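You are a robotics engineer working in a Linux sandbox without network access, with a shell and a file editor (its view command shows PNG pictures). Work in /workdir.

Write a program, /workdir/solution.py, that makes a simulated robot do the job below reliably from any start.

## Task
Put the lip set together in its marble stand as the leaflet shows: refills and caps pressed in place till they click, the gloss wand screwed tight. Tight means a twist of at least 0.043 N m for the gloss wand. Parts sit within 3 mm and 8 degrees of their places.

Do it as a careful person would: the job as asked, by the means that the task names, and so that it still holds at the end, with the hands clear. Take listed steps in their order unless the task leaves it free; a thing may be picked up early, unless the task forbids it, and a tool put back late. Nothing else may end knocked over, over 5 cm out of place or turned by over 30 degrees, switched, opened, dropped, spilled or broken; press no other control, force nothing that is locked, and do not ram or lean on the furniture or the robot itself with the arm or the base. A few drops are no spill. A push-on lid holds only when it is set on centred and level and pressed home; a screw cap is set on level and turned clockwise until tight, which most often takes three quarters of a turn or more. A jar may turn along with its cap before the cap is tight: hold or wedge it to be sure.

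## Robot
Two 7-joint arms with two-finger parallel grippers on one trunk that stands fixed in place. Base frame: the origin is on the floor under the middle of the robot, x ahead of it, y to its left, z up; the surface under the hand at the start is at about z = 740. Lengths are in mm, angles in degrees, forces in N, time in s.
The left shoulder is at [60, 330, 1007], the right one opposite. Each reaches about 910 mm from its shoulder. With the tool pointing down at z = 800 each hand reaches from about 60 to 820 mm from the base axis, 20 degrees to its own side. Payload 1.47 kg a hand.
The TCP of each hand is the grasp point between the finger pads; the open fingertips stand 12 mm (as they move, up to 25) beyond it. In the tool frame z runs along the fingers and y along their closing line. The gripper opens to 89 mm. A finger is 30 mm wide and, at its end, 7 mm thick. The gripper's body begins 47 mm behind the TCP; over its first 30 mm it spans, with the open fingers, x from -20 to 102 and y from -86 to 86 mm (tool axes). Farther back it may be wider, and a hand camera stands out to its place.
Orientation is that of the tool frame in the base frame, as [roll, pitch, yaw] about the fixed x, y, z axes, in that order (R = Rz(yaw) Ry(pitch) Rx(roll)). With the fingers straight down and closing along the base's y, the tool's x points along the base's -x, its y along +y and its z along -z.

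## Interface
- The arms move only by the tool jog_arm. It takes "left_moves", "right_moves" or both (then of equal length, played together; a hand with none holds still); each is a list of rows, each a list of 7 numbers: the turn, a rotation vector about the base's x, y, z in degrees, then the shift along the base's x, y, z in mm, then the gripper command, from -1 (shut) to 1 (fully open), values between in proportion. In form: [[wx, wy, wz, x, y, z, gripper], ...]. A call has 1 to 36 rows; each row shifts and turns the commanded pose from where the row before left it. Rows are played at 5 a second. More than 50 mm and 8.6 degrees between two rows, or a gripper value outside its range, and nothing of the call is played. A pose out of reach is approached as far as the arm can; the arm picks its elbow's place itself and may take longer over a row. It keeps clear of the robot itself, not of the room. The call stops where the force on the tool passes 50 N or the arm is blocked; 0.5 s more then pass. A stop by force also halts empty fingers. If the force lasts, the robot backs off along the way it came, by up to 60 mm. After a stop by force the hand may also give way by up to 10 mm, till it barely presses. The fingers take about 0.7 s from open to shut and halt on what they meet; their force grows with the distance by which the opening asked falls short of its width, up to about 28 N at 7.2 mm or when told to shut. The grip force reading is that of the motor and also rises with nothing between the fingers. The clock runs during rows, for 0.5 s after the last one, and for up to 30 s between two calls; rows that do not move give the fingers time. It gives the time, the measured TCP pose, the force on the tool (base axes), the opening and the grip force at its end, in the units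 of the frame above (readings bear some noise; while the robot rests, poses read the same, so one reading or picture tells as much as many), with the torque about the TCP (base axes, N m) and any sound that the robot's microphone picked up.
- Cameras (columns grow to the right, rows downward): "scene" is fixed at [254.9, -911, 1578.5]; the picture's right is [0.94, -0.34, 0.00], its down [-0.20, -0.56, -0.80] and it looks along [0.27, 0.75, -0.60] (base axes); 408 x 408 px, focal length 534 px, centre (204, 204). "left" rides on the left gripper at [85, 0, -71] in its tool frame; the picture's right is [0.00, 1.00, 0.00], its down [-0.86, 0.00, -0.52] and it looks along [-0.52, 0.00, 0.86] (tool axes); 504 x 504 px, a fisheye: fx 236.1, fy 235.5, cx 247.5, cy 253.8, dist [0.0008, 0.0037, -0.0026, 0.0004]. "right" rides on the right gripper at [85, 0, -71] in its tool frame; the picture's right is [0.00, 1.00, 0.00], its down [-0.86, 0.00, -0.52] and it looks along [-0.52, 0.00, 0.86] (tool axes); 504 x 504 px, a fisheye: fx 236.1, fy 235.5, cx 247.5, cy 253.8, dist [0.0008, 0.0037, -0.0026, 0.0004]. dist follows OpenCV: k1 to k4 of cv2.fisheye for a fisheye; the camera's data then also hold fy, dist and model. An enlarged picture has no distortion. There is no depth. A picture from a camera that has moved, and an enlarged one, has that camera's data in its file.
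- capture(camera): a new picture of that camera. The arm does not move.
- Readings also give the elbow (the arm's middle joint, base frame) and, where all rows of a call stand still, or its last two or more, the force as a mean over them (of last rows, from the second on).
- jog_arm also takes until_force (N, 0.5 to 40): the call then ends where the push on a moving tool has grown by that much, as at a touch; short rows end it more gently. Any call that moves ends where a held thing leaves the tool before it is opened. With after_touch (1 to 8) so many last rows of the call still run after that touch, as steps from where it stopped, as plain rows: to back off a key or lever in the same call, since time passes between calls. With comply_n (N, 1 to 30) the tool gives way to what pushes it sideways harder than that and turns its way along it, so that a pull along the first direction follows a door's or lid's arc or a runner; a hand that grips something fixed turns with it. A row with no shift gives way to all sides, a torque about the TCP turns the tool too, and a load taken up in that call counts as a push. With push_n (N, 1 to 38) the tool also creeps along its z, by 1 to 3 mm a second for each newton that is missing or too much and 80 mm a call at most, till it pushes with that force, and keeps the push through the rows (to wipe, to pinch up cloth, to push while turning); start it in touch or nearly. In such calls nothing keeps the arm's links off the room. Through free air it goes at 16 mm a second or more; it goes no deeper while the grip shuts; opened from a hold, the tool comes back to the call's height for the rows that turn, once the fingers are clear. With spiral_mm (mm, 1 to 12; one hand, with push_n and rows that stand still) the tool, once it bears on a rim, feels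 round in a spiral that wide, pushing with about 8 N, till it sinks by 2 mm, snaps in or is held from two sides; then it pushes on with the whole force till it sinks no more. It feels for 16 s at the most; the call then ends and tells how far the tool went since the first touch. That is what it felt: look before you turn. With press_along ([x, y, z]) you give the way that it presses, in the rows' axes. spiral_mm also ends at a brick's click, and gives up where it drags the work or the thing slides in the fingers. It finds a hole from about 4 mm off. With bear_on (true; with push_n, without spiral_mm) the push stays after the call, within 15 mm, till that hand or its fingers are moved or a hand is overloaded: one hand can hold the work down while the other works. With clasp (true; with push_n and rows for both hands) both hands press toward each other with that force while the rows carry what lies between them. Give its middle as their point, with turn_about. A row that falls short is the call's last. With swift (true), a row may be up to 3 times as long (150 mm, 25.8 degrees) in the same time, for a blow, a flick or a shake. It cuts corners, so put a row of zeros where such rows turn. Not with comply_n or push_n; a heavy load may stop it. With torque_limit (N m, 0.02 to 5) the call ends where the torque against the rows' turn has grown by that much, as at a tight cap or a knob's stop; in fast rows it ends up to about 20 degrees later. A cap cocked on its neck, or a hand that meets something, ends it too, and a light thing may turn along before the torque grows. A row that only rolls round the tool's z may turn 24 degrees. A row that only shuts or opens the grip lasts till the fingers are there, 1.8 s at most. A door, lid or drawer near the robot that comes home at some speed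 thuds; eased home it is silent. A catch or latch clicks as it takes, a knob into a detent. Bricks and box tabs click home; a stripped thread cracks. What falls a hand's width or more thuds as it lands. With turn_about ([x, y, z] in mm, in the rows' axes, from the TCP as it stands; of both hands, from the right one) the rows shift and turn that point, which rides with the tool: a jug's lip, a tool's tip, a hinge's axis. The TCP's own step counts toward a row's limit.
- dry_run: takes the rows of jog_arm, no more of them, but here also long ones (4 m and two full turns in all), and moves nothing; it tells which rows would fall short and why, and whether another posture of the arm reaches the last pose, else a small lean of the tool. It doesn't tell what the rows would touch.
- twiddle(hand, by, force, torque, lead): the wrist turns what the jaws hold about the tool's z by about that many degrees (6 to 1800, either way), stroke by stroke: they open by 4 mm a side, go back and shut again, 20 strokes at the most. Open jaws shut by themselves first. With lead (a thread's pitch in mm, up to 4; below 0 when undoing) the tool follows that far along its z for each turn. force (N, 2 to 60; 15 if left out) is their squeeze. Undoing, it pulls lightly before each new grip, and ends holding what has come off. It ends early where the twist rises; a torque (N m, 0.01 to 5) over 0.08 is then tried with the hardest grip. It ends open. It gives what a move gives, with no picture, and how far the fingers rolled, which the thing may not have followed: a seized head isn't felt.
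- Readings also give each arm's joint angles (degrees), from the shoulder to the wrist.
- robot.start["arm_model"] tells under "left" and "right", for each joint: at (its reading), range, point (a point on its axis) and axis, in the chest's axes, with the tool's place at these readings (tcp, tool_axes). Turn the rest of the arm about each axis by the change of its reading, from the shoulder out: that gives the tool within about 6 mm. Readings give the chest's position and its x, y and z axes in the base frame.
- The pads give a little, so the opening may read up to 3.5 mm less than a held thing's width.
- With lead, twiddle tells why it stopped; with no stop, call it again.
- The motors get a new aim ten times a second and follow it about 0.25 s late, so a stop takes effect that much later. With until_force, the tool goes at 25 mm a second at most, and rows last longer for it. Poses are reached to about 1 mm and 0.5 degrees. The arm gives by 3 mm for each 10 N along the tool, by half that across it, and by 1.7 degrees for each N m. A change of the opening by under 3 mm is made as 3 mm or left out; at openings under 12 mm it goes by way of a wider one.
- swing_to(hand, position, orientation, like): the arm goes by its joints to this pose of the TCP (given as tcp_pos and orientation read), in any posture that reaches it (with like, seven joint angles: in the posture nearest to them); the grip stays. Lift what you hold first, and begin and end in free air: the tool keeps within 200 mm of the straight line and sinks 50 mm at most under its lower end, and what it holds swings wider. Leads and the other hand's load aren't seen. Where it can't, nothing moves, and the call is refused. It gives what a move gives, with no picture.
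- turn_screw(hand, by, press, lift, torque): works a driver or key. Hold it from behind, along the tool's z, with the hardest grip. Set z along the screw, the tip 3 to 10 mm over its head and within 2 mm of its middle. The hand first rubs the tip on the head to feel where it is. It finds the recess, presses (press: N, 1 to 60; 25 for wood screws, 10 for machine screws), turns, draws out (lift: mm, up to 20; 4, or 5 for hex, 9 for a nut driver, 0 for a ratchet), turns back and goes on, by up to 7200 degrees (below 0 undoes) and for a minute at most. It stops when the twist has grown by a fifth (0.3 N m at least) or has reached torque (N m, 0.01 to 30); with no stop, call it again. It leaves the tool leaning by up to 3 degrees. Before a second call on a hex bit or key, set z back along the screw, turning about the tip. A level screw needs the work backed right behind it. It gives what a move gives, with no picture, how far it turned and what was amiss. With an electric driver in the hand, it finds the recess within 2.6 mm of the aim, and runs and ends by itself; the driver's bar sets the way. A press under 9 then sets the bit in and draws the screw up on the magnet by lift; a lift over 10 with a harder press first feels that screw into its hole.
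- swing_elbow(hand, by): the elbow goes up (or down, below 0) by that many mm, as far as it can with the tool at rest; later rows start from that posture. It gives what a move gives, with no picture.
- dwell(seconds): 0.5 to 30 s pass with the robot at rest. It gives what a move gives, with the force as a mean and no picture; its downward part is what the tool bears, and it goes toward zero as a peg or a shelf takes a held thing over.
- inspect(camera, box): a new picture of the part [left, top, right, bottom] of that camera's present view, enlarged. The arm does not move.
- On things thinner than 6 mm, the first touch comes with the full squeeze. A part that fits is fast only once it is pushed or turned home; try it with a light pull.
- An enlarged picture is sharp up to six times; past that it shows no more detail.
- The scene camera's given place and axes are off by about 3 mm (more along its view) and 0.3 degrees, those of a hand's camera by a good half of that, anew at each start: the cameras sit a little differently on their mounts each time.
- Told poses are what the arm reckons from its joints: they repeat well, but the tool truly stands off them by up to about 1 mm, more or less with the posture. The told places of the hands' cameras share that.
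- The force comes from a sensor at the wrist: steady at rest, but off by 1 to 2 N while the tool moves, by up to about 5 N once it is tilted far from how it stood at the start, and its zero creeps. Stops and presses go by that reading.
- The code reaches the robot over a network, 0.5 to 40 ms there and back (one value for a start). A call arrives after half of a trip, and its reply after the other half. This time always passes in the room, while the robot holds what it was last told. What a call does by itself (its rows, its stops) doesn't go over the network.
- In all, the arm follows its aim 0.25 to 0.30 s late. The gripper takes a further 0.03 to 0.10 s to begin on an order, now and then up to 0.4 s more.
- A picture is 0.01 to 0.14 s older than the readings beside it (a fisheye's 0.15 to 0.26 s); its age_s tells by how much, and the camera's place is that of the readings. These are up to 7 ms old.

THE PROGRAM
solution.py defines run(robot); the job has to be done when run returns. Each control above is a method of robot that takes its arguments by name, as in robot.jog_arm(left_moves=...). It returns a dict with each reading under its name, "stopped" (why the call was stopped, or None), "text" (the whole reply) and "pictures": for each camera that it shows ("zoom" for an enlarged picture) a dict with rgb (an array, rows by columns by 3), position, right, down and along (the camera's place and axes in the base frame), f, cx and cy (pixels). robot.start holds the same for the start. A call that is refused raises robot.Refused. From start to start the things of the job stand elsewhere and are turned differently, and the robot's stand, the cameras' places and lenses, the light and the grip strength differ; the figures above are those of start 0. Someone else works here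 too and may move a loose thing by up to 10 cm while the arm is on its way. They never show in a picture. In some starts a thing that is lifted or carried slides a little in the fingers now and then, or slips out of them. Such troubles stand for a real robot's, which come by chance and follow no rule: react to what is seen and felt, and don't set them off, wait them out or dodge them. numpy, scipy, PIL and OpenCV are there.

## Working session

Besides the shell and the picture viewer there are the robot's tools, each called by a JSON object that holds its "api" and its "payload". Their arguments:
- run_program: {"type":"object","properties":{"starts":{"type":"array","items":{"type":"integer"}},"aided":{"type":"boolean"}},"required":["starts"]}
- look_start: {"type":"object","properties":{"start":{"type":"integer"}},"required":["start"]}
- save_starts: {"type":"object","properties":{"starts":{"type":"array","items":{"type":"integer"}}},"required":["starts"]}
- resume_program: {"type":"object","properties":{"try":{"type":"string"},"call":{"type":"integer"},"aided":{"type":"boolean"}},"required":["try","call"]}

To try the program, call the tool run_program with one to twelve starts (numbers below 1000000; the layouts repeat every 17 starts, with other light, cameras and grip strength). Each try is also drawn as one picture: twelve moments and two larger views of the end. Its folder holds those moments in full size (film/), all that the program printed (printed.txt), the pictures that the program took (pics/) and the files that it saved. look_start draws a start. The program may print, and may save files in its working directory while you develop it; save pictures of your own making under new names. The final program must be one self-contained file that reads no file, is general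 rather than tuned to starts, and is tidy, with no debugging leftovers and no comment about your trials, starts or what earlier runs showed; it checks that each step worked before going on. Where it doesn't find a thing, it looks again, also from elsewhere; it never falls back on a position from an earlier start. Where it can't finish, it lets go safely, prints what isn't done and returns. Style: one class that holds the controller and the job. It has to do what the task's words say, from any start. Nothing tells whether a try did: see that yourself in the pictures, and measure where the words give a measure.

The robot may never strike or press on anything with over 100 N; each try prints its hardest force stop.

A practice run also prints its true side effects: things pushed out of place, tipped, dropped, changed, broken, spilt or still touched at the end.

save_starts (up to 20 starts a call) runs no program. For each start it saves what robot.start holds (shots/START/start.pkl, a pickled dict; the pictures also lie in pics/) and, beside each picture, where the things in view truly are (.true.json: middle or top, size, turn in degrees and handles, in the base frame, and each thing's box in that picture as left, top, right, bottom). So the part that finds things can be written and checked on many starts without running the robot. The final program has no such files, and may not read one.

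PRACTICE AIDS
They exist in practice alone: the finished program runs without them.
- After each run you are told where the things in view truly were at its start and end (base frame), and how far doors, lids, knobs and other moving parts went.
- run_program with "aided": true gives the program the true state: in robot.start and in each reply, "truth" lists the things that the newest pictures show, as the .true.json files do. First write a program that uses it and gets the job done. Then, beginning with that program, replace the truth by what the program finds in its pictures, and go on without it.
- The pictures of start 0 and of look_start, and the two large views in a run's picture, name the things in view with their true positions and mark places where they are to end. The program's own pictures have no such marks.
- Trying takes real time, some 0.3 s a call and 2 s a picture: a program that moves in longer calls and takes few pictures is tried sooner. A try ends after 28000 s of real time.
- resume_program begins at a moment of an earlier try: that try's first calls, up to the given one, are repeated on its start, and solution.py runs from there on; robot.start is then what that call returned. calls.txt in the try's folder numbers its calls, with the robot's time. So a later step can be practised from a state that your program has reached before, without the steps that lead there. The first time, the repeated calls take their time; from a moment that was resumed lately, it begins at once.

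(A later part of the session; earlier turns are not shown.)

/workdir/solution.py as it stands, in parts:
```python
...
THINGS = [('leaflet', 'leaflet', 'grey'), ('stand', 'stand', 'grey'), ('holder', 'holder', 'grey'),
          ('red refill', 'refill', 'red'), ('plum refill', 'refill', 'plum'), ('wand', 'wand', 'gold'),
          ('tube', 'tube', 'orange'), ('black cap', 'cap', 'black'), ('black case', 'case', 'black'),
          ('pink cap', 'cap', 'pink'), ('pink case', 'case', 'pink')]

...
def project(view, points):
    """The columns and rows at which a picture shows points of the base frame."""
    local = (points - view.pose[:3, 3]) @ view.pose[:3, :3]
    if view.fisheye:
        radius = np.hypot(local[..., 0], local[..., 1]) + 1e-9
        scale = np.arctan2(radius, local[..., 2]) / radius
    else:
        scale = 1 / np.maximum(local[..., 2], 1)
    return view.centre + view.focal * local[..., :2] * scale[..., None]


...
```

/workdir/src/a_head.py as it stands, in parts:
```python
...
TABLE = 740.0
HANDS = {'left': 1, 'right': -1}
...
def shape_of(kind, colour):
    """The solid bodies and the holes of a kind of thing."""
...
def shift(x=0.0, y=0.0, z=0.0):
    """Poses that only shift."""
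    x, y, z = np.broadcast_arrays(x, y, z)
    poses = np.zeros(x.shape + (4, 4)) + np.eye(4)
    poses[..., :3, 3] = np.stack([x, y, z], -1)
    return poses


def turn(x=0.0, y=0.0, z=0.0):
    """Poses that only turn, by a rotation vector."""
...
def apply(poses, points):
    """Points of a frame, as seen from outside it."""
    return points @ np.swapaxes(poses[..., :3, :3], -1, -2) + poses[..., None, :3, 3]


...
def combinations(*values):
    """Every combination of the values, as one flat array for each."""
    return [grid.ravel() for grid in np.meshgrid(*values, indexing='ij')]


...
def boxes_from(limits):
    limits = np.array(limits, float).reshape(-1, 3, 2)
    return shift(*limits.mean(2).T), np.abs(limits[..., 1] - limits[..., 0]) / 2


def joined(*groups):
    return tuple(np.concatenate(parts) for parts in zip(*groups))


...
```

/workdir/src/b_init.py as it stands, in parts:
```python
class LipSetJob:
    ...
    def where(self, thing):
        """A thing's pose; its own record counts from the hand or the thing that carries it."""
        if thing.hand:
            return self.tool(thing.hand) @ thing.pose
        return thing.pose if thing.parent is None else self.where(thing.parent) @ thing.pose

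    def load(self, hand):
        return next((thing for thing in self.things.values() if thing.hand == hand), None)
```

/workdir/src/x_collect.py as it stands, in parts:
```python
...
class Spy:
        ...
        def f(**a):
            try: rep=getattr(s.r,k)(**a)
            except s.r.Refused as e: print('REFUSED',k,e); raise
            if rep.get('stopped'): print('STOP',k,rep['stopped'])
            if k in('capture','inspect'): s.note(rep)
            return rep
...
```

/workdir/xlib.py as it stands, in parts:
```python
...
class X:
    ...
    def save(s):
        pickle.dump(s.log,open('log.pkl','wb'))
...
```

{"api": "run_program", "payload": {"starts": [103,104,105,106,107,109,110,111,112,114,116], "aided": true}}

```text
start 103: the program ran to its end; ended at 98 s after 67 calls; force stops 0; side effects: none; picture: runs/017_start103/film.png
truly, at the start (base frame, mm): marble lipstick stand middle [436.0, -58.0, 753.0], turned 131.0 degrees; lipstick case middle [669.0, 357.0, 762.0], turned -45.0 degrees; lipstick case middle [583.0, 255.0, 762.0], turned 95.0 degrees; lip gloss tube middle [595.0, -5.0, 772.0], turned 93.0 degrees; lipstick refill middle [681.0, -241.0, 778.0], turned -117.0 degrees; square lipstick cap middle [652.0, 176.0, 752.0], turned 179.0 degrees; lipstick refill middle [701.0, -202.0, 778.0], turned -117.0 degrees; square lipstick cap middle [591.0, 364.0, 752.0], turned 91.0 degrees; gloss wand middle [656.0, -291.0, 799.0], turned -117.0 degrees; refill holder middle [678.0, -249.0, 771.0], turned -117.0 degrees
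truly, at the end (base frame, mm): marble lipstick stand middle [436.0, -58.0, 753.0], turned 131.0 degrees; lipstick case middle [669.0, 357.0, 762.0], turned -45.0 degrees; lipstick case middle [583.0, 255.0, 762.0], turned 95.0 degrees; lip gloss tube middle [595.0, -5.0, 772.0], turned 93.0 degrees; lipstick refill middle [681.0, -241.0, 778.0], turned -117.0 degrees; square lipstick cap middle [652.0, 176.0, 752.0], turned 179.0 degrees; lipstick refill middle [701.0, -202.0, 778.0], turned -117.0 degrees; square lipstick cap middle [591.0, 364.0, 752.0], turned 91.0 degrees; gloss wand middle [656.0, -291.0, 799.0], turned -117.0 degrees; refill holder middle [678.0, -249.0, 771.0], turned -117.0 degrees; lip set leaflet middle [901.0, 43.0, 873.0], turned -92.0 degrees

start 104: the program ran to its end; ended at 89 s after 65 calls; force stops 0; side effects: none; picture: runs/017_start104/film.png
truly, at the start (base frame, mm): marble lipstick stand middle [736.0, -222.0, 753.0], turned -83.0 degrees; lipstick case middle [502.0, -103.0, 762.0], turned -104.0 degrees; lipstick case middle [575.0, 63.0, 762.0], turned 14.0 degrees; lip gloss tube middle [562.0, 137.0, 772.0], turned 63.0 degrees; lipstick refill middle [518.0, -259.0, 778.0], turned -54.0 degrees; square lipstick cap middle [701.0, -36.0, 752.0], turned 177.0 degrees; lipstick refill middle [492.0, -224.0, 778.0], turned -54.0 degrees; square lipstick cap middle [568.0, -61.0, 752.0], turned -145.0 degrees; gloss wand middle [551.0, -304.0, 799.0], turned -54.0 degrees; refill holder middle [523.0, -266.0, 771.0], turned -54.0 degrees
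truly, at the end (base frame, mm): marble lipstick stand middle [736.0, -222.0, 753.0], turned -83.0 degrees; lipstick case middle [502.0, -103.0, 762.0], turned -104.0 degrees; lipstick case middle [575.0, 63.0, 762.0], turned 14.0 degrees; lip gloss tube middle [562.0, 137.0, 772.0], turned 63.0 degrees; lipstick refill middle [518.0, -259.0, 778.0], turned -54.0 degrees; square lipstick cap middle [701.0, -36.0, 752.0], turned 177.0 degrees; lipstick refill middle [492.0, -224.0, 778.0], turned -54.0 degrees; square lipstick cap middle [568.0, -61.0, 752.0], turned -145.0 degrees; gloss wand middle [551.0, -304.0, 799.0], turned -54.0 degrees; refill holder middle [523.0, -266.0, 771.0], turned -54.0 degrees

start 105: the program ran to its end; ended at 92 s after 69 calls; force stops 0; side effects: none; picture: runs/017_start105/film.png
truly, at the start (base frame, mm): marble lipstick stand middle [639.0, 45.0, 753.0], turned 158.0 degrees; lipstick case middle [543.0, 254.0, 762.0], turned -39.0 degrees; lipstick case middle [455.0, 13.0, 762.0], turned -100.0 degrees; lip gloss tube middle [658.0, -284.0, 772.0], turned 48.0 degrees; lipstick refill middle [514.0, -249.0, 778.0], turned -128.0 degrees; square lipstick cap middle [759.0, 155.0, 752.0], turned -27.0 degrees; lipstick refill middle [541.0, -214.0, 778.0], turned -128.0 degrees; square lipstick cap middle [583.0, 163.0, 752.0], turned -89.0 degrees; gloss wand middle [480.0, -293.0, 799.0], turned -128.0 degrees; refill holder middle [510.0, -255.0, 771.0], turned -128.0 degrees
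truly, at the end (base frame, mm): marble lipstick stand middle [639.0, 45.0, 753.0], turned 158.0 degrees; lipstick case middle [543.0, 254.0, 762.0], turned -39.0 degrees; lipstick case middle [455.0, 13.0, 762.0], turned -100.0 degrees; lip gloss tube middle [658.0, -284.0, 772.0], turned 48.0 degrees; lipstick refill middle [514.0, -249.0, 778.0], turned -128.0 degrees; square lipstick cap middle [759.0, 155.0, 752.0], turned -27.0 degrees; lipstick refill middle [541.0, -214.0, 778.0], turned -128.0 degrees; square lipstick cap middle [583.0, 163.0, 752.0], turned -89.0 degrees; gloss wand middle [480.0, -293.0, 799.0], turned -128.0 degrees; refill holder middle [510.0, -255.0, 771.0], turned -128.0 degrees; lip set leaflet middle [918.0, -28.0, 873.0], turned -89.0 degrees

start 106: the program ran to its end; ended at 86 s after 64 calls; force stops 0; side effects: none; picture: runs/017_start106/film.png
truly, at the start (base frame, mm): marble lipstick stand middle [384.0, 65.0, 753.0], turned 25.0 degrees; lipstick case middle [485.0, 192.0, 762.0], turned -89.0 degrees; lipstick case middle [783.0, 398.0, 762.0], turned -76.0 degrees; lip gloss tube middle [676.0, 274.0, 772.0], turned -90.0 degrees; lipstick refill middle [643.0, -36.0, 778.0], turned -62.0 degrees; square lipstick cap middle [620.0, 317.0, 752.0], turned 130.0 degrees; lipstick refill middle [622.0, 3.0, 778.0], turned -62.0 degrees; square lipstick cap middle [497.0, 338.0, 752.0], turned 55.0 degrees; gloss wand middle [669.0, -85.0, 799.0], turned -62.0 degrees; refill holder middle [646.0, -43.0, 771.0], turned -62.0 degrees; lip set leaflet middle [826.0, 42.0, 873.0], turned -91.0 degrees
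truly, at the end (base frame, mm): marble lipstick stand middle [384.0, 65.0, 753.0], turned 25.0 degrees; lipstick case middle [485.0, 192.0, 762.0], turned -89.0 degrees; lipstick case middle [783.0, 398.0, 762.0], turned -76.0 degrees; lip gloss tube middle [676.0, 274.0, 772.0], turned -90.0 degrees; lipstick refill middle [643.0, -36.0, 778.0], turned -62.0 degrees; square lipstick cap middle [620.0, 317.0, 752.0], turned 130.0 degrees; lipstick refill middle [622.0, 3.0, 778.0], turned -62.0 degrees; square lipstick cap middle [497.0, 338.0, 752.0], turned 55.0 degrees; gloss wand middle [669.0, -85.0, 799.0], turned -62.0 degrees; refill holder middle [646.0, -43.0, 771.0], turned -62.0 degrees; lip set leaflet middle [826.0, 42.0, 873.0], turned -91.0 degrees

start 107: the program ran to its end; ended at 84 s after 64 calls; force stops 0; side effects: none; picture: runs/017_start107/film.png
truly, at the start (base frame, mm): marble lipstick stand middle [570.0, 62.0, 753.0], turned 41.0 degrees; lipstick case middle [504.0, -110.0, 762.0], turned -75.0 degrees; lipstick case middle [574.0, 283.0, 762.0], turned 100.0 degrees; lip gloss tube middle [445.0, -233.0, 772.0], turned 48.0 degrees; lipstick refill middle [684.0, -216.0, 778.0], turned -109.0 degrees; square lipstick cap middle [755.0, 159.0, 752.0], turned -149.0 degrees; lipstick refill middle [698.0, -175.0, 778.0], turned -109.0 degrees; square lipstick cap middle [655.0, 262.0, 752.0], turned 136.0 degrees; gloss wand middle [666.0, -269.0, 799.0], turned -109.0 degrees; refill holder middle [682.0, -224.0, 771.0], turned -109.0 degrees
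truly, at the end (base frame, mm): marble lipstick stand middle [570.0, 62.0, 753.0], turned 41.0 degrees; lipstick case middle [504.0, -110.0, 762.0], turned -75.0 degrees; lipstick case middle [574.0, 283.0, 762.0], turned 100.0 degrees; lip gloss tube middle [445.0, -233.0, 772.0], turned 48.0 degrees; lipstick refill middle [684.0, -216.0, 778.0], turned -109.0 degrees; square lipstick cap middle [755.0, 159.0, 752.0], turned -149.0 degrees; lipstick refill middle [698.0, -175.0, 778.0], turned -109.0 degrees; square lipstick cap middle [655.0, 262.0, 752.0], turned 136.0 degrees; gloss wand middle [666.0, -269.0, 799.0], turned -109.0 degrees; refill holder middle [682.0, -224.0, 771.0], turned -109.0 degrees

start 109: the program ran to its end; ended at 90 s after 65 calls; force stops 0; side effects: none; picture: runs/017_start109/film.png
truly, at the start (base frame, mm): marble lipstick stand middle [490.0, 29.0, 753.0], turned -46.0 degrees; lipstick case middle [617.0, 165.0, 762.0], turned -164.0 degrees; lipstick case middle [599.0, 277.0, 762.0], turned 12.0 degrees; lip gloss tube middle [679.0, -128.0, 772.0], turned 24.0 degrees; lipstick refill middle [588.0, -258.0, 778.0], turned -113.0 degrees; square lipstick cap middle [665.0, 19.0, 752.0], turned 176.0 degrees; lipstick refill middle [605.0, -217.0, 778.0], turned -113.0 degrees; square lipstick cap middle [694.0, 254.0, 752.0], turned -174.0 degrees; gloss wand middle [567.0, -310.0, 799.0], turned -113.0 degrees; refill holder middle [585.0, -265.0, 771.0], turned -113.0 degrees
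truly, at the end (base frame, mm): marble lipstick stand middle [490.0, 29.0, 753.0], turned -46.0 degrees; lipstick case middle [617.0, 165.0, 762.0], turned -164.0 degrees; lipstick case middle [599.0, 277.0, 762.0], turned 12.0 degrees; lip gloss tube middle [679.0, -128.0, 772.0], turned 24.0 degrees; lipstick refill middle [588.0, -258.0, 778.0], turned -113.0 degrees; square lipstick cap middle [665.0, 19.0, 752.0], turned 176.0 degrees; lipstick refill middle [605.0, -217.0, 778.0], turned -113.0 degrees; square lipstick cap middle [694.0, 254.0, 752.0], turned -174.0 degrees; gloss wand middle [567.0, -310.0, 799.0], turned -113.0 degrees; refill holder middle [585.0, -265.0, 771.0], turned -113.0 degrees; lip set leaflet middle [878.0, 36.0, 873.0], turned -83.0 degrees

start 110: the program ran to its end; ended at 94 s after 67 calls; force stops 0; side effects: none; picture: runs/017_start110/film.png
truly, at the start (base frame, mm): marble lipstick stand middle [629.0, 183.0, 753.0], turned -57.0 degrees; lipstick case middle [558.0, 44.0, 762.0], turned 164.0 degrees; lipstick case middle [746.0, 71.0, 762.0], turned 143.0 degrees; lip gloss tube middle [659.0, -325.0, 772.0], turned -169.0 degrees; lipstick refill middle [546.0, -141.0, 778.0], turned -68.0 degrees; square lipstick cap middle [715.0, 333.0, 752.0], turned -164.0 degrees; lipstick refill middle [529.0, -101.0, 778.0], turned -68.0 degrees; square lipstick cap middle [501.0, 267.0, 752.0], turned -49.0 degrees; gloss wand middle [567.0, -193.0, 799.0], turned -68.0 degrees; refill holder middle [549.0, -149.0, 771.0], turned -68.0 degrees
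truly, at the end (base frame, mm): marble lipstick stand middle [629.0, 183.0, 753.0], turned -57.0 degrees; lipstick case middle [558.0, 44.0, 762.0], turned 164.0 degrees; lipstick case middle [746.0, 71.0, 762.0], turned 143.0 degrees; lip gloss tube middle [659.0, -325.0, 772.0], turned -169.0 degrees; lipstick refill middle [546.0, -141.0, 778.0], turned -68.0 degrees; square lipstick cap middle [715.0, 333.0, 752.0], turned -164.0 degrees; lipstick refill middle [529.0, -101.0, 778.0], turned -68.0 degrees; square lipstick cap middle [501.0, 267.0, 752.0], turned -49.0 degrees; gloss wand middle [567.0, -193.0, 799.0], turned -68.0 degrees; refill holder middle [549.0, -149.0, 771.0], turned -68.0 degrees

start 111: the program ran to its end; ended at 92 s after 69 calls; force stops 0; side effects: none; picture: runs/017_start111/film.png
truly, at the start (base frame, mm): marble lipstick stand middle [641.0, 34.0, 753.0], turned 0.0 degrees; lipstick case middle [594.0, -178.0, 762.0], turned 64.0 degrees; lipstick case middle [659.0, 299.0, 762.0], turned -132.0 degrees; lip gloss tube middle [557.0, -365.0, 772.0], turned 13.0 degrees; lipstick refill middle [747.0, -301.0, 778.0], turned -77.0 degrees; square lipstick cap middle [424.0, 5.0, 752.0], turned -121.0 degrees; lipstick refill middle [737.0, -259.0, 778.0], turned -77.0 degrees; square lipstick cap middle [483.0, -60.0, 752.0], turned 87.0 degrees; gloss wand middle [760.0, -356.0, 799.0], turned -77.0 degrees; lip set leaflet middle [863.0, 53.0, 873.0], turned -83.0 degrees
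truly, at the end (base frame, mm): marble lipstick stand middle [641.0, 34.0, 753.0], turned 0.0 degrees; lipstick case middle [594.0, -178.0, 762.0], turned 64.0 degrees; lipstick case middle [659.0, 299.0, 762.0], turned -132.0 degrees; lip gloss tube middle [557.0, -365.0, 772.0], turned 13.0 degrees; lipstick refill middle [747.0, -301.0, 778.0], turned -77.0 degrees; square lipstick cap middle [424.0, 5.0, 752.0], turned -121.0 degrees; lipstick refill middle [737.0, -259.0, 778.0], turned -77.0 degrees; square lipstick cap middle [483.0, -60.0, 752.0], turned 87.0 degrees; gloss wand middle [760.0, -356.0, 799.0], turned -77.0 degrees; refill holder middle [749.0, -309.0, 771.0], turned -77.0 degrees

start 112: the program ran to its end; ended at 88 s after 66 calls; force stops 0; side effects: none; picture: runs/017_start112/film.png
truly, at the start (base frame, mm): marble lipstick stand middle [776.0, 270.0, 753.0], turned 55.0 degrees; lipstick case middle [867.0, 394.0, 762.0], turned -126.0 degrees; lipstick case middle [588.0, 167.0, 762.0], turned -30.0 degrees; lip gloss tube middle [507.0, 184.0, 772.0], turned -116.0 degrees; lipstick refill middle [694.0, -84.0, 778.0], turned -94.0 degrees; square lipstick cap middle [597.0, 336.0, 752.0], turned -28.0 degrees; lipstick refill middle [697.0, -40.0, 778.0], turned -94.0 degrees; square lipstick cap middle [771.0, 56.0, 752.0], turned -99.0 degrees; gloss wand middle [690.0, -140.0, 799.0], turned -94.0 degrees
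truly, at the end (base frame, mm): marble lipstick stand middle [776.0, 270.0, 753.0], turned 55.0 degrees; lipstick case middle [867.0, 394.0, 762.0], turned -126.0 degrees; lipstick case middle [588.0, 167.0, 762.0], turned -30.0 degrees; lip gloss tube middle [507.0, 184.0, 772.0], turned -116.0 degrees; lipstick refill middle [694.0, -84.0, 778.0], turned -94.0 degrees; square lipstick cap middle [597.0, 336.0, 752.0], turned -28.0 degrees; lipstick refill middle [697.0, -40.0, 778.0], turned -94.0 degrees; square lipstick cap middle [771.0, 56.0, 752.0], turned -99.0 degrees; gloss wand middle [690.0, -140.0, 799.0], turned -94.0 degrees; refill holder middle [694.0, -92.0, 771.0], turned -94.0 degrees; lip set leaflet middle [992.0, 47.0, 873.0], turned -85.0 degrees

start 114: the program ran to its end; ended at 86 s after 65 calls; force stops 0; side effects: none; picture: runs/017_start114/film.png
truly, at the start (base frame, mm): marble lipstick stand middle [645.0, -66.0, 753.0], turned 10.0 degrees; lipstick case middle [427.0, 258.0, 762.0], turned 111.0 degrees; lipstick case middle [723.0, 300.0, 762.0], turned -81.0 degrees; lip gloss tube middle [594.0, 47.0, 772.0], turned -30.0 degrees; lipstick refill middle [642.0, -249.0, 778.0], turned -60.0 degrees; square lipstick cap middle [520.0, 151.0, 752.0], turned -46.0 degrees; lipstick refill middle [620.0, -211.0, 778.0], turned -60.0 degrees; square lipstick cap middle [719.0, 95.0, 752.0], turned 175.0 degrees; gloss wand middle [670.0, -298.0, 799.0], turned -60.0 degrees; refill holder middle [646.0, -256.0, 771.0], turned -60.0 degrees
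truly, at the end (base frame, mm): marble lipstick stand middle [645.0, -66.0, 753.0], turned 10.0 degrees; lipstick case middle [427.0, 258.0, 762.0], turned 111.0 degrees; lipstick case middle [723.0, 300.0, 762.0], turned -81.0 degrees; lip gloss tube middle [594.0, 47.0, 772.0], turned -30.0 degrees; lipstick refill middle [642.0, -249.0, 778.0], turned -60.0 degrees; square lipstick cap middle [520.0, 151.0, 752.0], turned -46.0 degrees; lipstick refill middle [620.0, -211.0, 778.0], turned -60.0 degrees; square lipstick cap middle [719.0, 95.0, 752.0], turned 175.0 degrees; gloss wand middle [670.0, -298.0, 799.0], turned -60.0 degrees; refill holder middle [646.0, -256.0, 771.0], turned -60.0 degrees; lip set leaflet middle [876.0, 31.0, 873.0], turned -95.0 degrees

start 116: the program ran to its end; ended at 91 s after 67 calls; force stops 0; side effects: none; picture: runs/017_start116/film.png
truly, at the start (base frame, mm): marble lipstick stand middle [580.0, 42.0, 753.0], turned 152.0 degrees; lipstick case middle [489.0, 276.0, 762.0], turned 179.0 degrees; lipstick case middle [713.0, 13.0, 762.0], turned 66.0 degrees; lip gloss tube middle [802.0, -8.0, 772.0], turned -176.0 degrees; lipstick refill middle [708.0, -296.0, 778.0], turned -114.0 degrees; square lipstick cap middle [591.0, 219.0, 752.0], turned -77.0 degrees; lipstick refill middle [727.0, -256.0, 778.0], turned -114.0 degrees; square lipstick cap middle [740.0, -71.0, 752.0], turned -9.0 degrees; gloss wand middle [685.0, -347.0, 799.0], turned -114.0 degrees
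truly, at the end (base frame, mm): marble lipstick stand middle [580.0, 42.0, 753.0], turned 152.0 degrees; lipstick case middle [489.0, 276.0, 762.0], turned 179.0 degrees; lipstick case middle [713.0, 13.0, 762.0], turned 66.0 degrees; lip gloss tube middle [802.0, -8.0, 772.0], turned -176.0 degrees; lipstick refill middle [708.0, -296.0, 778.0], turned -114.0 degrees; square lipstick cap middle [591.0, 219.0, 752.0], turned -77.0 degrees; lipstick refill middle [727.0, -256.0, 778.0], turned -114.0 degrees; square lipstick cap middle [740.0, -71.0, 752.0], turned -9.0 degrees; gloss wand middle [685.0, -347.0, 799.0], turned -114.0 degrees; refill holder middle [705.0, -303.0, 771.0], turned -114.0 degrees; lip set leaflet middle [966.0, -81.0, 873.0], turned -98.0 degrees
```

```bash
cd /workdir; cat > dv.py <<'EOF'
import pickle,glob,numpy as np,cv2
from PIL import Image
from types import SimpleNamespace as Record
def data():
    return {int(f.split('start')[1].split('/')[0]):pickle.load(open(f,'rb')) for f in sorted(glob.glob('/workdir/runs/01[67]_*/data.pkl'))}
def sheet(ims,out,cols,size):
    rows=(len(ims)+cols-1)//cols; M=np.zeros((rows*size,cols*size,3),np.uint8)
    for k,i in enumerate(ims): M[k//cols*size:(k//cols+1)*size,k%cols*size:(k%cols+1)*size]=cv2.resize(i,(size,size),interpolation=cv2.INTER_AREA if len(i)>size else cv2.INTER_CUBIC)
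    Image.fromarray(M).save('/workdir/pics/'+out+'.png')
EOF
python3 - <<'EOF'
from dv import *
D=data()
sheet([v['rgb'] for s in (102,106,110) for t,v,_ in D[s]['log'] if t=='survey'],'m1',4,400)
sheet([v['rgb'] for s in D for t,v,_ in D[s]['log'] if t=='cap'],'m2',8,200)
EOF
```

```text
(no output)
```

View /workdir/pics/m1.png

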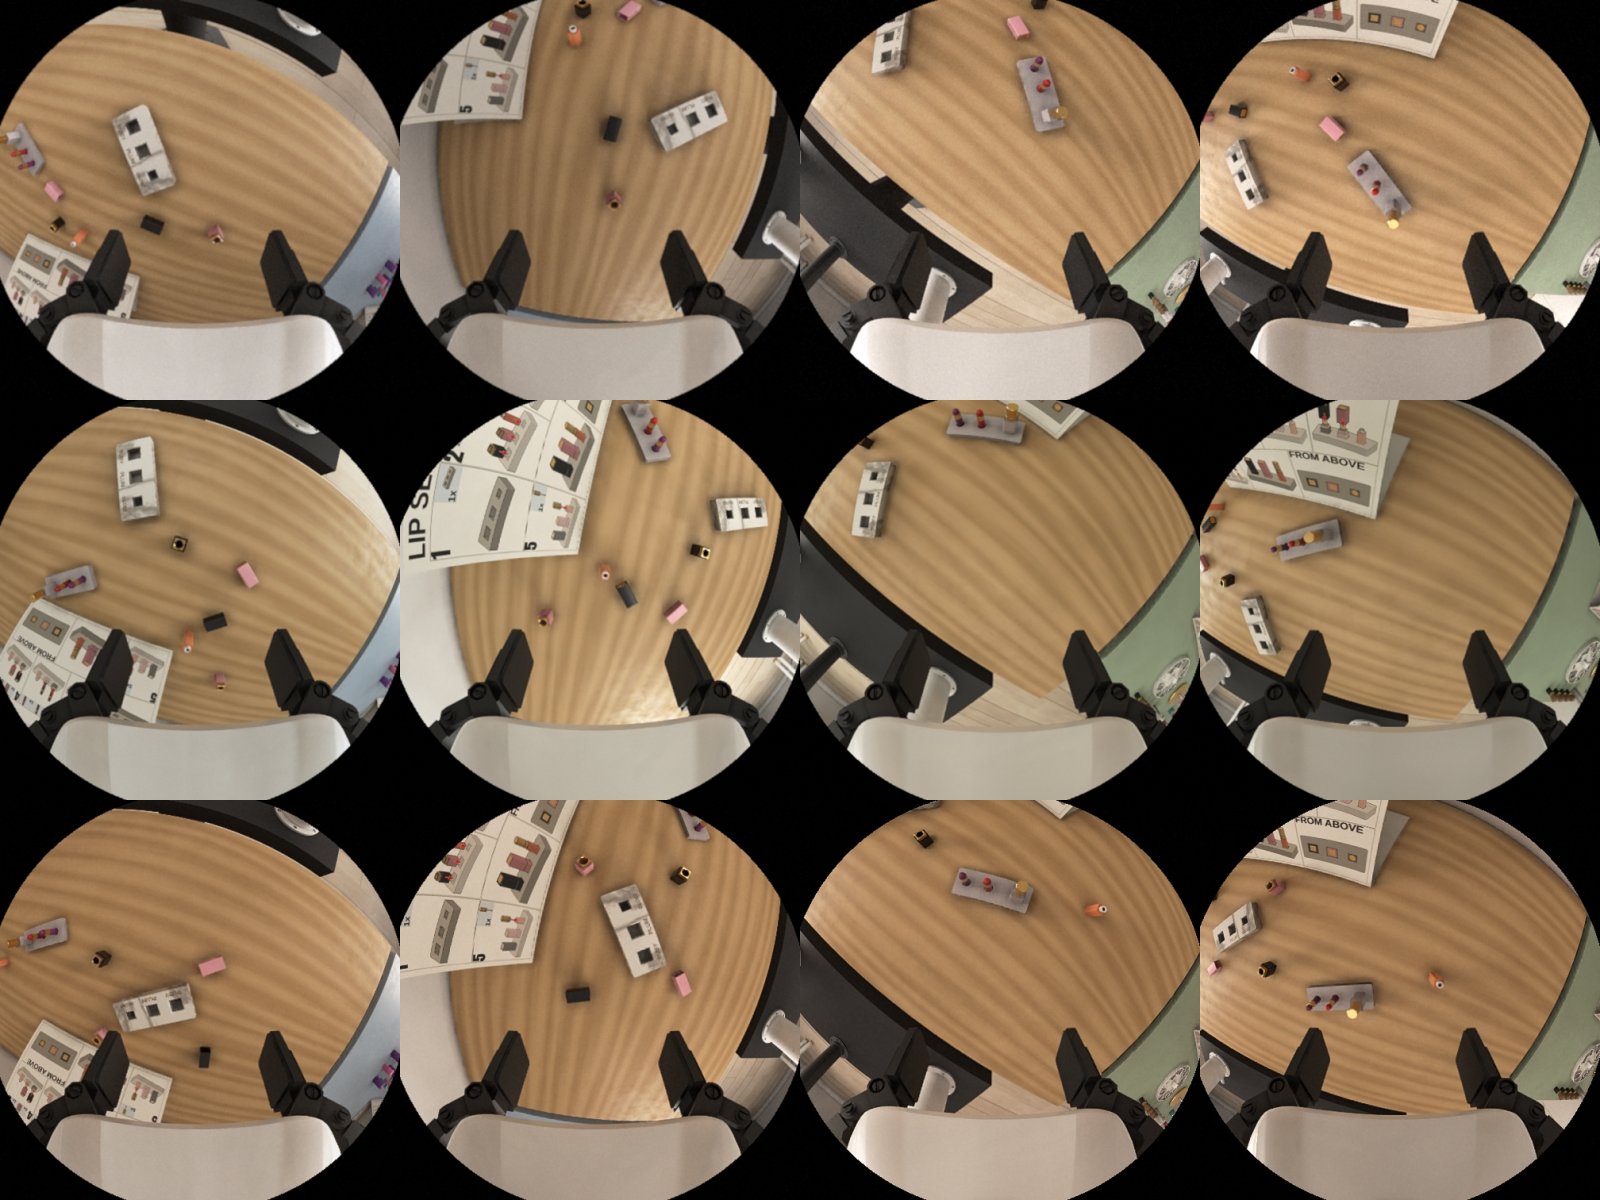

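View /workdir/pics/m2.png

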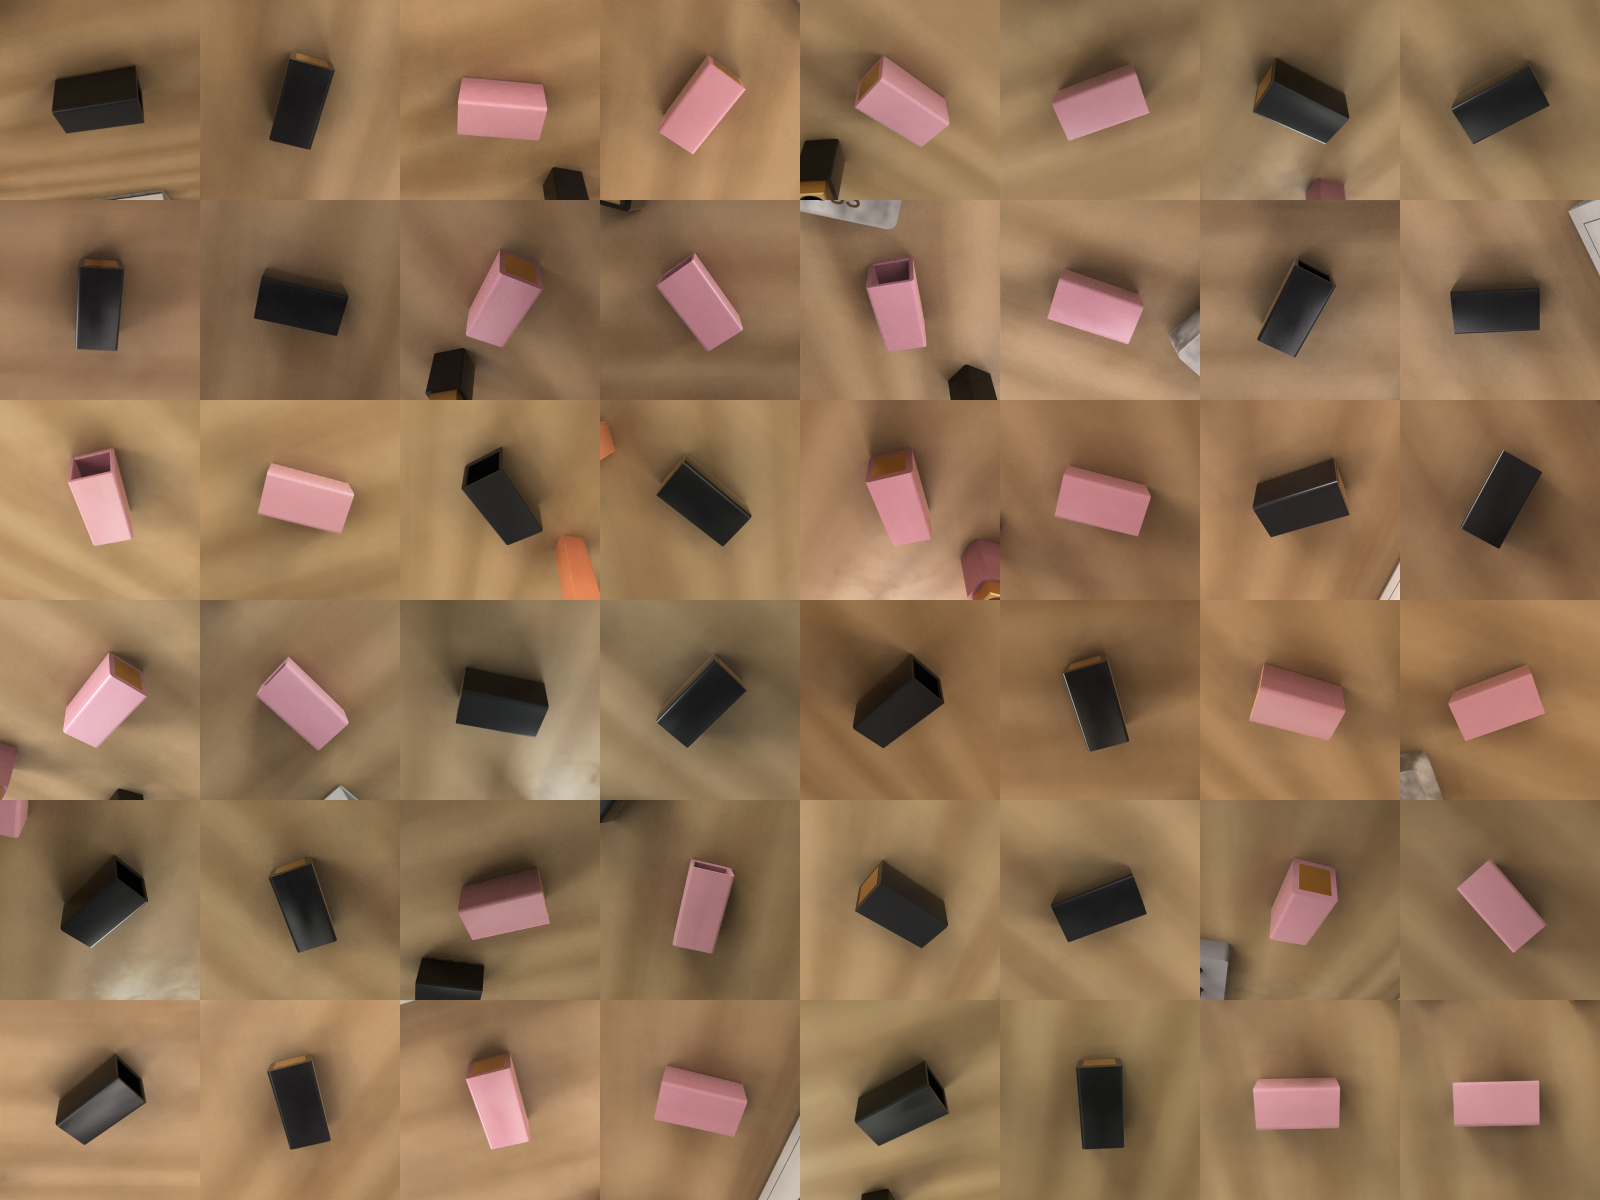

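```bash
cd /workdir/src && cat > a2_things.py <<'EOF'

# Things

THINGS = [('leaflet', 'leaflet', 'grey'), ('stand', 'stand', 'grey'), ('holder', 'holder', 'grey'),
          ('red refill', 'refill', 'red'), ('plum refill', 'refill', 'plum'), ('wand', 'wand', 'gold'),
          ('tube', 'tube', 'orange'), ('black cap', 'cap', 'black'), ('black case', 'case', 'black'),
          ('pink cap', 'cap', 'pink'), ('pink case', 'case', 'pink')]


def outline(solid, ring, spacing):
    """Evenly spaced points round a ring, their outward normals and the length that each stands for."""
    z, half, radius = ring[0], ring[1:3], max(ring[3], 0.01)
    angles = np.radians(np.add.outer([0, 90, 180, 270], np.linspace(0, 90, 13))).ravel()
    normals = np.c_[np.cos(angles), np.sin(angles)]
    points = np.repeat([[1, 1], [-1, 1], [-1, -1], [1, -1]], 13, 0) * (half - radius) + radius * normals
    loop = np.c_[points + (solid.x, 0), np.full(len(points), z), normals, np.zeros(len(points))]
    loop = np.r_[loop, loop[:1]]
    run = np.r_[0, np.cumsum(np.linalg.norm(np.diff(loop[:, :2], axis=0), axis=1))]
    count = 4 * max(2, round(run[-1] / spacing / 4))
    places = (np.arange(count) + 0.5) * run[-1] / count
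    samples = np.stack([np.interp(places, run, column) for column in loop.T], 1)
    return samples[:, :3], unit(samples[:, 3:]), run[-1] / count


def within(solids, points, margin=0.0):
    """Which points lie inside one of the bodies, once these are grown by a margin."""
    inside = np.zeros(points.shape[:-1], bool)
    for solid in solids:
        z, heights = points[..., 2], solid.rings[:, 0]
        half_x, half_y, radius = (np.interp(z, heights, column) for column in solid.rings.T[1:])
        x, y = np.abs(points[..., 0] - solid.x) - half_x + radius, np.abs(points[..., 1]) - half_y + radius
        distance = np.hypot(np.maximum(x, 0), np.maximum(y, 0)) + np.minimum(np.maximum(x, y), 0) - radius
        inside |= (distance < margin) & (z > heights[0] - margin) & (z < heights[-1] + margin)
    return inside


def surface(solids, holes, spacing):
    """Patches that cover a thing: their middles, their normals scaled by area, and their colours."""
    patches = []
    for solid in solids:
        ends = solid.rings[[0, -1]]
        middles = np.maximum(ends - np.outer(ends[:, 1:3].min(1), [0, 1, 1, 1]), 0)
        rings = np.r_[middles[:1], solid.rings, middles[1:]]
        for low, high, colour in zip(rings, rings[1:], solid.colours[:1] + solid.colours):
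            rise, growth = (high - low)[:2]
            count = int(np.ceil(np.hypot(rise, growth) / spacing))
            for share in (np.arange(count) + 0.5) / max(count, 1):
                points, normals, length = outline(solid, low + share * (high - low), spacing)
                areas = (normals * rise - (0, 0, growth)) * length / count
                patches.append((points, areas, np.where(within(holes, points, 0.1), 'hole', colour)))
    points, areas, colours = joined(*patches)
    bare = ~within(solids, points + 0.5 * unit(areas))
    return points[bare], areas[bare], colours[bare]


def new_thing(name, kind, colour):
    solids, holes = shape_of(kind, colour)
    limits = []
    for solid in solids:
        for (low, x, y, _), (high, *_) in zip(solid.rings, solid.rings[1:]):
            if high > low:
                limits.append((solid.x - x, solid.x + x, -y, y, low, high))
    height = max(limit[5] for limit in limits)
    size = max(height, 2 * limits[0][1])
    return Record(name=name, kind=kind, colour=colour, solids=solids, holes=holes, boxes=boxes_from(limits),
                  height=height, size=size, surface=surface(solids, holes, size / 14),
                  pose=None, parent=None, hand=None)


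def project(view, points):
    """The columns and rows at which a picture shows points of the base frame."""
    local = (points - view.pose[:3, 3]) @ view.pose[:3, :3]
    if view.fisheye:
        radius = np.hypot(local[..., 0], local[..., 1]) + 1e-9
        scale = np.arctan2(radius, local[..., 2]) / radius
    else:
        scale = 1 / np.maximum(local[..., 2], 1)
    return view.centre + view.focal * local[..., :2] * scale[..., None]


def sight_lines(view, pixels):
    """The directions in which a picture's pixels look."""
    plane = (pixels - view.centre) / view.focal
    if view.fisheye:
        angle = np.linalg.norm(plane, axis=-1, keepdims=True)
        return np.c_[unit(plane) * np.sin(angle), np.cos(angle)] @ view.pose[:3, :3].T
    return unit(np.c_[plane, np.ones(len(plane))]) @ view.pose[:3, :3].T


def sample(image, pixels):
    """An image's values at these places; zero outside it."""
    return cv2.remap(image, pixels.astype(np.float32), None, cv2.INTER_LINEAR)


def unit(vectors):
    return vectors / (np.linalg.norm(vectors, axis=-1, keepdims=True) + 1e-9)

EOF
cd ..; cat > off.py <<'EOF'
from dv import *
for f in ('a_head','a2_things'): exec(open(f'/workdir/src/{f}.py').read())
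np.set_printoptions(precision=2,suppress=True,linewidth=170)
def kind_of(t): return [k for k in('leaflet','stand','holder','refill','wand','tube','cap','case') if k in t['name']][0]
def true_pose(t,th):
    c=t['centre']
    if th.kind=='leaflet': return shift(c[0],c[1],TABLE)@turn(z=t['yaw'])@shift(y=-96)@turn(x=-36)
    if t['tilt']>45: return shift(c[0],c[1],740+th.boxes[1][:,0].max())@turn(z=t['yaw'])@turn(y=-90)@shift(z=-th.height/2)
    return shift(c[0],c[1],t['foot_top_z'][0])@turn(z=t['yaw'])
EOF
python3 - <<'EOF'
from off import *
D=data()
TH={n:new_thing(n,k,c) for n,k,c in THINGS}
for t in TH.values(): print(t.name,len(t.surface[0]),np.linalg.norm(t.surface[1],axis=1).sum().round(),set(t.surface[2].tolist()))
S={}
for s,d in D.items():
    wood={}
    for h in HANDS:
        px=[]
        for tag,v,_ in d['log']:
            v=Record(**v)
            if tag=='survey' and v.hand==h:
                x,y=combinations(np.arange(-120,121,10.),np.arange(-120,121,10.)); P=np.c_[x+v.pose[0,3],y+v.pose[1,3],0*x+740]
                px.append(sample(v.rgb,project(v,P)[None])[0])
        wood[h]=np.median(np.concatenate(px),0)
    print(s,wood)
    for tag,v,_ in d['log']:
        v=Record(**v)
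        if v.fisheye or tag=='fingers': continue
        L=np.log(cv2.GaussianBlur(v.rgb.astype(np.float32),(0,0),1)+8)-np.log(wood[v.hand]+8).astype(np.float32)
        t=min([t for t in d['truth'] if kind_of(t)==tag],key=lambda t:np.linalg.norm(t['centre']-v.target))
        ts=[t]+([a for a in d['truth'] if kind_of(a) in('refill','wand')] if tag=='holder' else [])
        for t in ts:
            k=kind_of(t); th=new_thing('',k,'own' if k not in('stand','holder') else k); T=true_pose(t,th)
            P,A,C=surface(th.solids,th.holes,2.5); P=apply(T,P); A=A@T[:3,:3].T
            uv=project(v,P); face=(unit(A)*unit(v.pose[:3,3]-P)).sum(1)
            F=sample(L,uv[None])[0]; ok=(face>0.45)&(uv>5).all(1)&(uv<498).all(1)&(P[:,2]>(760 if k=='refill' else 803 if k=='wand' else 744))
            for c in set(C[ok]):
                f=F[ok&(C==c)]; name=c
                if c=='own':
                    m=np.median(f,0)
                    name={'tube':'orange'}.get(k) or (('red' if m[2]-m[1]<0.65 and m[0]-m[1]>.5 else 'plum') if k=='refill' else 'black' if m[0]<-.9 else 'pink')
                S.setdefault((str(name),k),[]).append(f)
        if tag in('cap','case','tube'): S.setdefault(('wood',''),[]).append(L[::20,::20].reshape(-1,3))
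pickle.dump(S,open('S.pkl','wb'))
for k in sorted(S):
    f=np.concatenate(S[k]); g=np.c_[f[:,0]-f[:,1],f[:,2]-f[:,1],f.mean(1)]
    print(k,len(f),*[np.percentile(g[:,i],[10,25,50,75,90]) for i in range(3)])
EOF
```

```text
leaflet 364 275974.0 {'grey'}
stand 288 36637.0 {'hole', 'grey'}
holder 293 27499.0 {'hole', 'grey'}
red refill 160 3082.0 {'red', 'gold'}
plum refill 160 3082.0 {'plum', 'gold'}
wand 196 3337.0 {'gold', 'orange', 'grey'}
tube 272 4821.0 {'hole', 'orange', 'grey'}
black cap 540 5857.0 {'hole', 'gold', 'black'}
black case 584 5239.0 {'gold', 'black', 'hole'}
pink cap 540 5857.0 {'hole', 'gold', 'pink'}
pink case 584 5239.0 {'pink', 'gold', 'hole'}
102 {'left': array([154., 121.,  85.]), 'right': array([181., 142., 100.])}
103 {'left': array([168., 135.,  95.]), 'right': array([167., 134.,  95.])}
104 {'left': array([150., 116.,  85.]), 'right': array([143., 114.,  86.])}
105 {'left': array([181., 145., 109.]), 'right': array([175., 140., 105.])}
106 {'left': array([166., 134.,  94.]), 'right': array([163., 130.,  88.])}
107 {'left': array([173., 131.,  92.]), 'right': array([145., 113.,  81.])}
109 {'left': array([171. , 141.5, 105. ]), 'right': array([156., 132.,  98.])}
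110 {'left': array([157. , 118. ,  78.5]), 'right': array([159. , 119.5,  80. ])}
111 {'left': array([157., 129.,  90.]), 'right': array([158., 125.,  90.])}
112 {'left': array([154., 124.,  88.]), 'right': array([163., 128.,  89.])}
114 {'left': array([175., 138.,  99.]), 'right': array([161., 135., 102.])}
116 {'left': array([156., 127.,  87.]), 'right': array([161., 132.,  94.])}
('black', 'cap') 5578 [-0.2  -0.19 -0.18 -0.15 -0.02] [0.06 0.26 0.29 0.31 0.32] [-1.39 -1.28 -1.11 -0.94 -0.64]
('black', 'case') 2185 [-0.09 -0.05 -0.01  0.02  0.08] [-0.18 -0.03  0.03  0.11  0.18] [-1.64 -1.52 -1.32 -1.11 -0.38]
('gold', 'cap') 159 [0.19 0.2  0.22 0.23 0.24] [-0.48 -0.47 -0.46 -0.44 -0.02] [-0.83 -0.76 -0.62 -0.57 -0.44]
('gold', 'case') 2330 [-0.03  0.01  0.04  0.19  0.25] [-0.41 -0.24 -0.17 -0.12  0.06] [-0.9  -0.58 -0.36 -0.14  0.08]
('gold', 'refill') 349 [0.06 0.11 0.13 0.18 0.26] [-0.36 -0.3  -0.18 -0.08  0.13] [-0.57 -0.49 -0.43 -0.36 -0.29]
('gold', 'wand') 2042 [-0.08  0.    0.02  0.07  0.18] [-0.38 -0.21 -0.17 -0.15  0.  ] [-0.54 -0.39 -0.14  0.03  0.3 ]
('grey', 'tube') 415 [-0.2  -0.18 -0.16 -0.08  0.03] [0.02 0.2  0.25 0.27 0.28] [-0.35  0.06  0.31  0.43  0.51]
('holder', 'holder') 32865 [-0.15 -0.14 -0.13 -0.12  0.03] [0.04 0.27 0.28 0.29 0.3 ] [-0.38 -0.16 -0.02  0.07  0.13]
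('hole', 'cap') 131 [0.2  0.22 0.24 0.28 0.29] [0.3  0.33 0.36 0.37 0.38] [-1.04 -0.93 -0.78 -0.55 -0.43]
('hole', 'case') 2112 [-0.14 -0.    0.09  0.23  0.36] [-0.19 -0.13  0.01  0.27  0.35] [-2.52 -2.12 -0.99 -0.56 -0.16]
('hole', 'holder') 1957 [-0.09  0.01  0.15  0.38  0.77] [0.08 0.26 0.31 0.38 0.52] [-1.04 -0.88 -0.65 -0.43 -0.25]
('hole', 'stand') 13032 [-0.18 -0.17 -0.16 -0.15 -0.14] [0.22 0.23 0.24 0.25 0.26] [-1.08 -0.8  -0.5  -0.1   0.22]
('hole', 'tube') 384 [-0.19 -0.17 -0.11  0.02  0.37] [-0.06  0.18  0.23  0.25  0.27] [-1.13 -0.76 -0.46  0.14  0.38]
('orange', 'tube') 2206 [-0.13  0.08  0.29  0.35  0.36] [-0.11 -0.08 -0.03  0.05  0.23] [-0.4  -0.28 -0.12  0.03  0.23]
('pink', 'cap') 5867 [0.05 0.1  0.13 0.15 0.17] [0.27 0.33 0.35 0.36 0.37] [-0.27  0.09  0.18  0.26  0.33]
('pink', 'case') 3368 [0.   0.05 0.14 0.2  0.23] [-0.18 -0.05  0.26  0.32  0.35] [-0.69 -0.41 -0.25 -0.06  0.16]
('plum', 'refill') 1574 [0.02 0.18 0.31 0.4  0.46] [0.04 0.28 0.58 0.69 0.74] [-0.99 -0.83 -0.59 -0.38 -0.17]
('red', 'refill') 1162 [0.09 0.37 0.76 0.9  0.98] [0.03 0.17 0.3  0.35 0.37] [-0.98 -0.8  -0.6  -0.39 -0.19]
('stand', 'stand') 59889 [-0.19 -0.18 -0.17 -0.15 -0.14] [0.22 0.24 0.25 0.26 0.27] [-0.04  0.1   0.3   0.38  0.44]
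('wood', '') 81120 [-0.02 -0.01  0.    0.02  0.04] [-0.03 -0.01  0.    0.02  0.05] [-0.34 -0.19 -0.09  0.    0.08]
```

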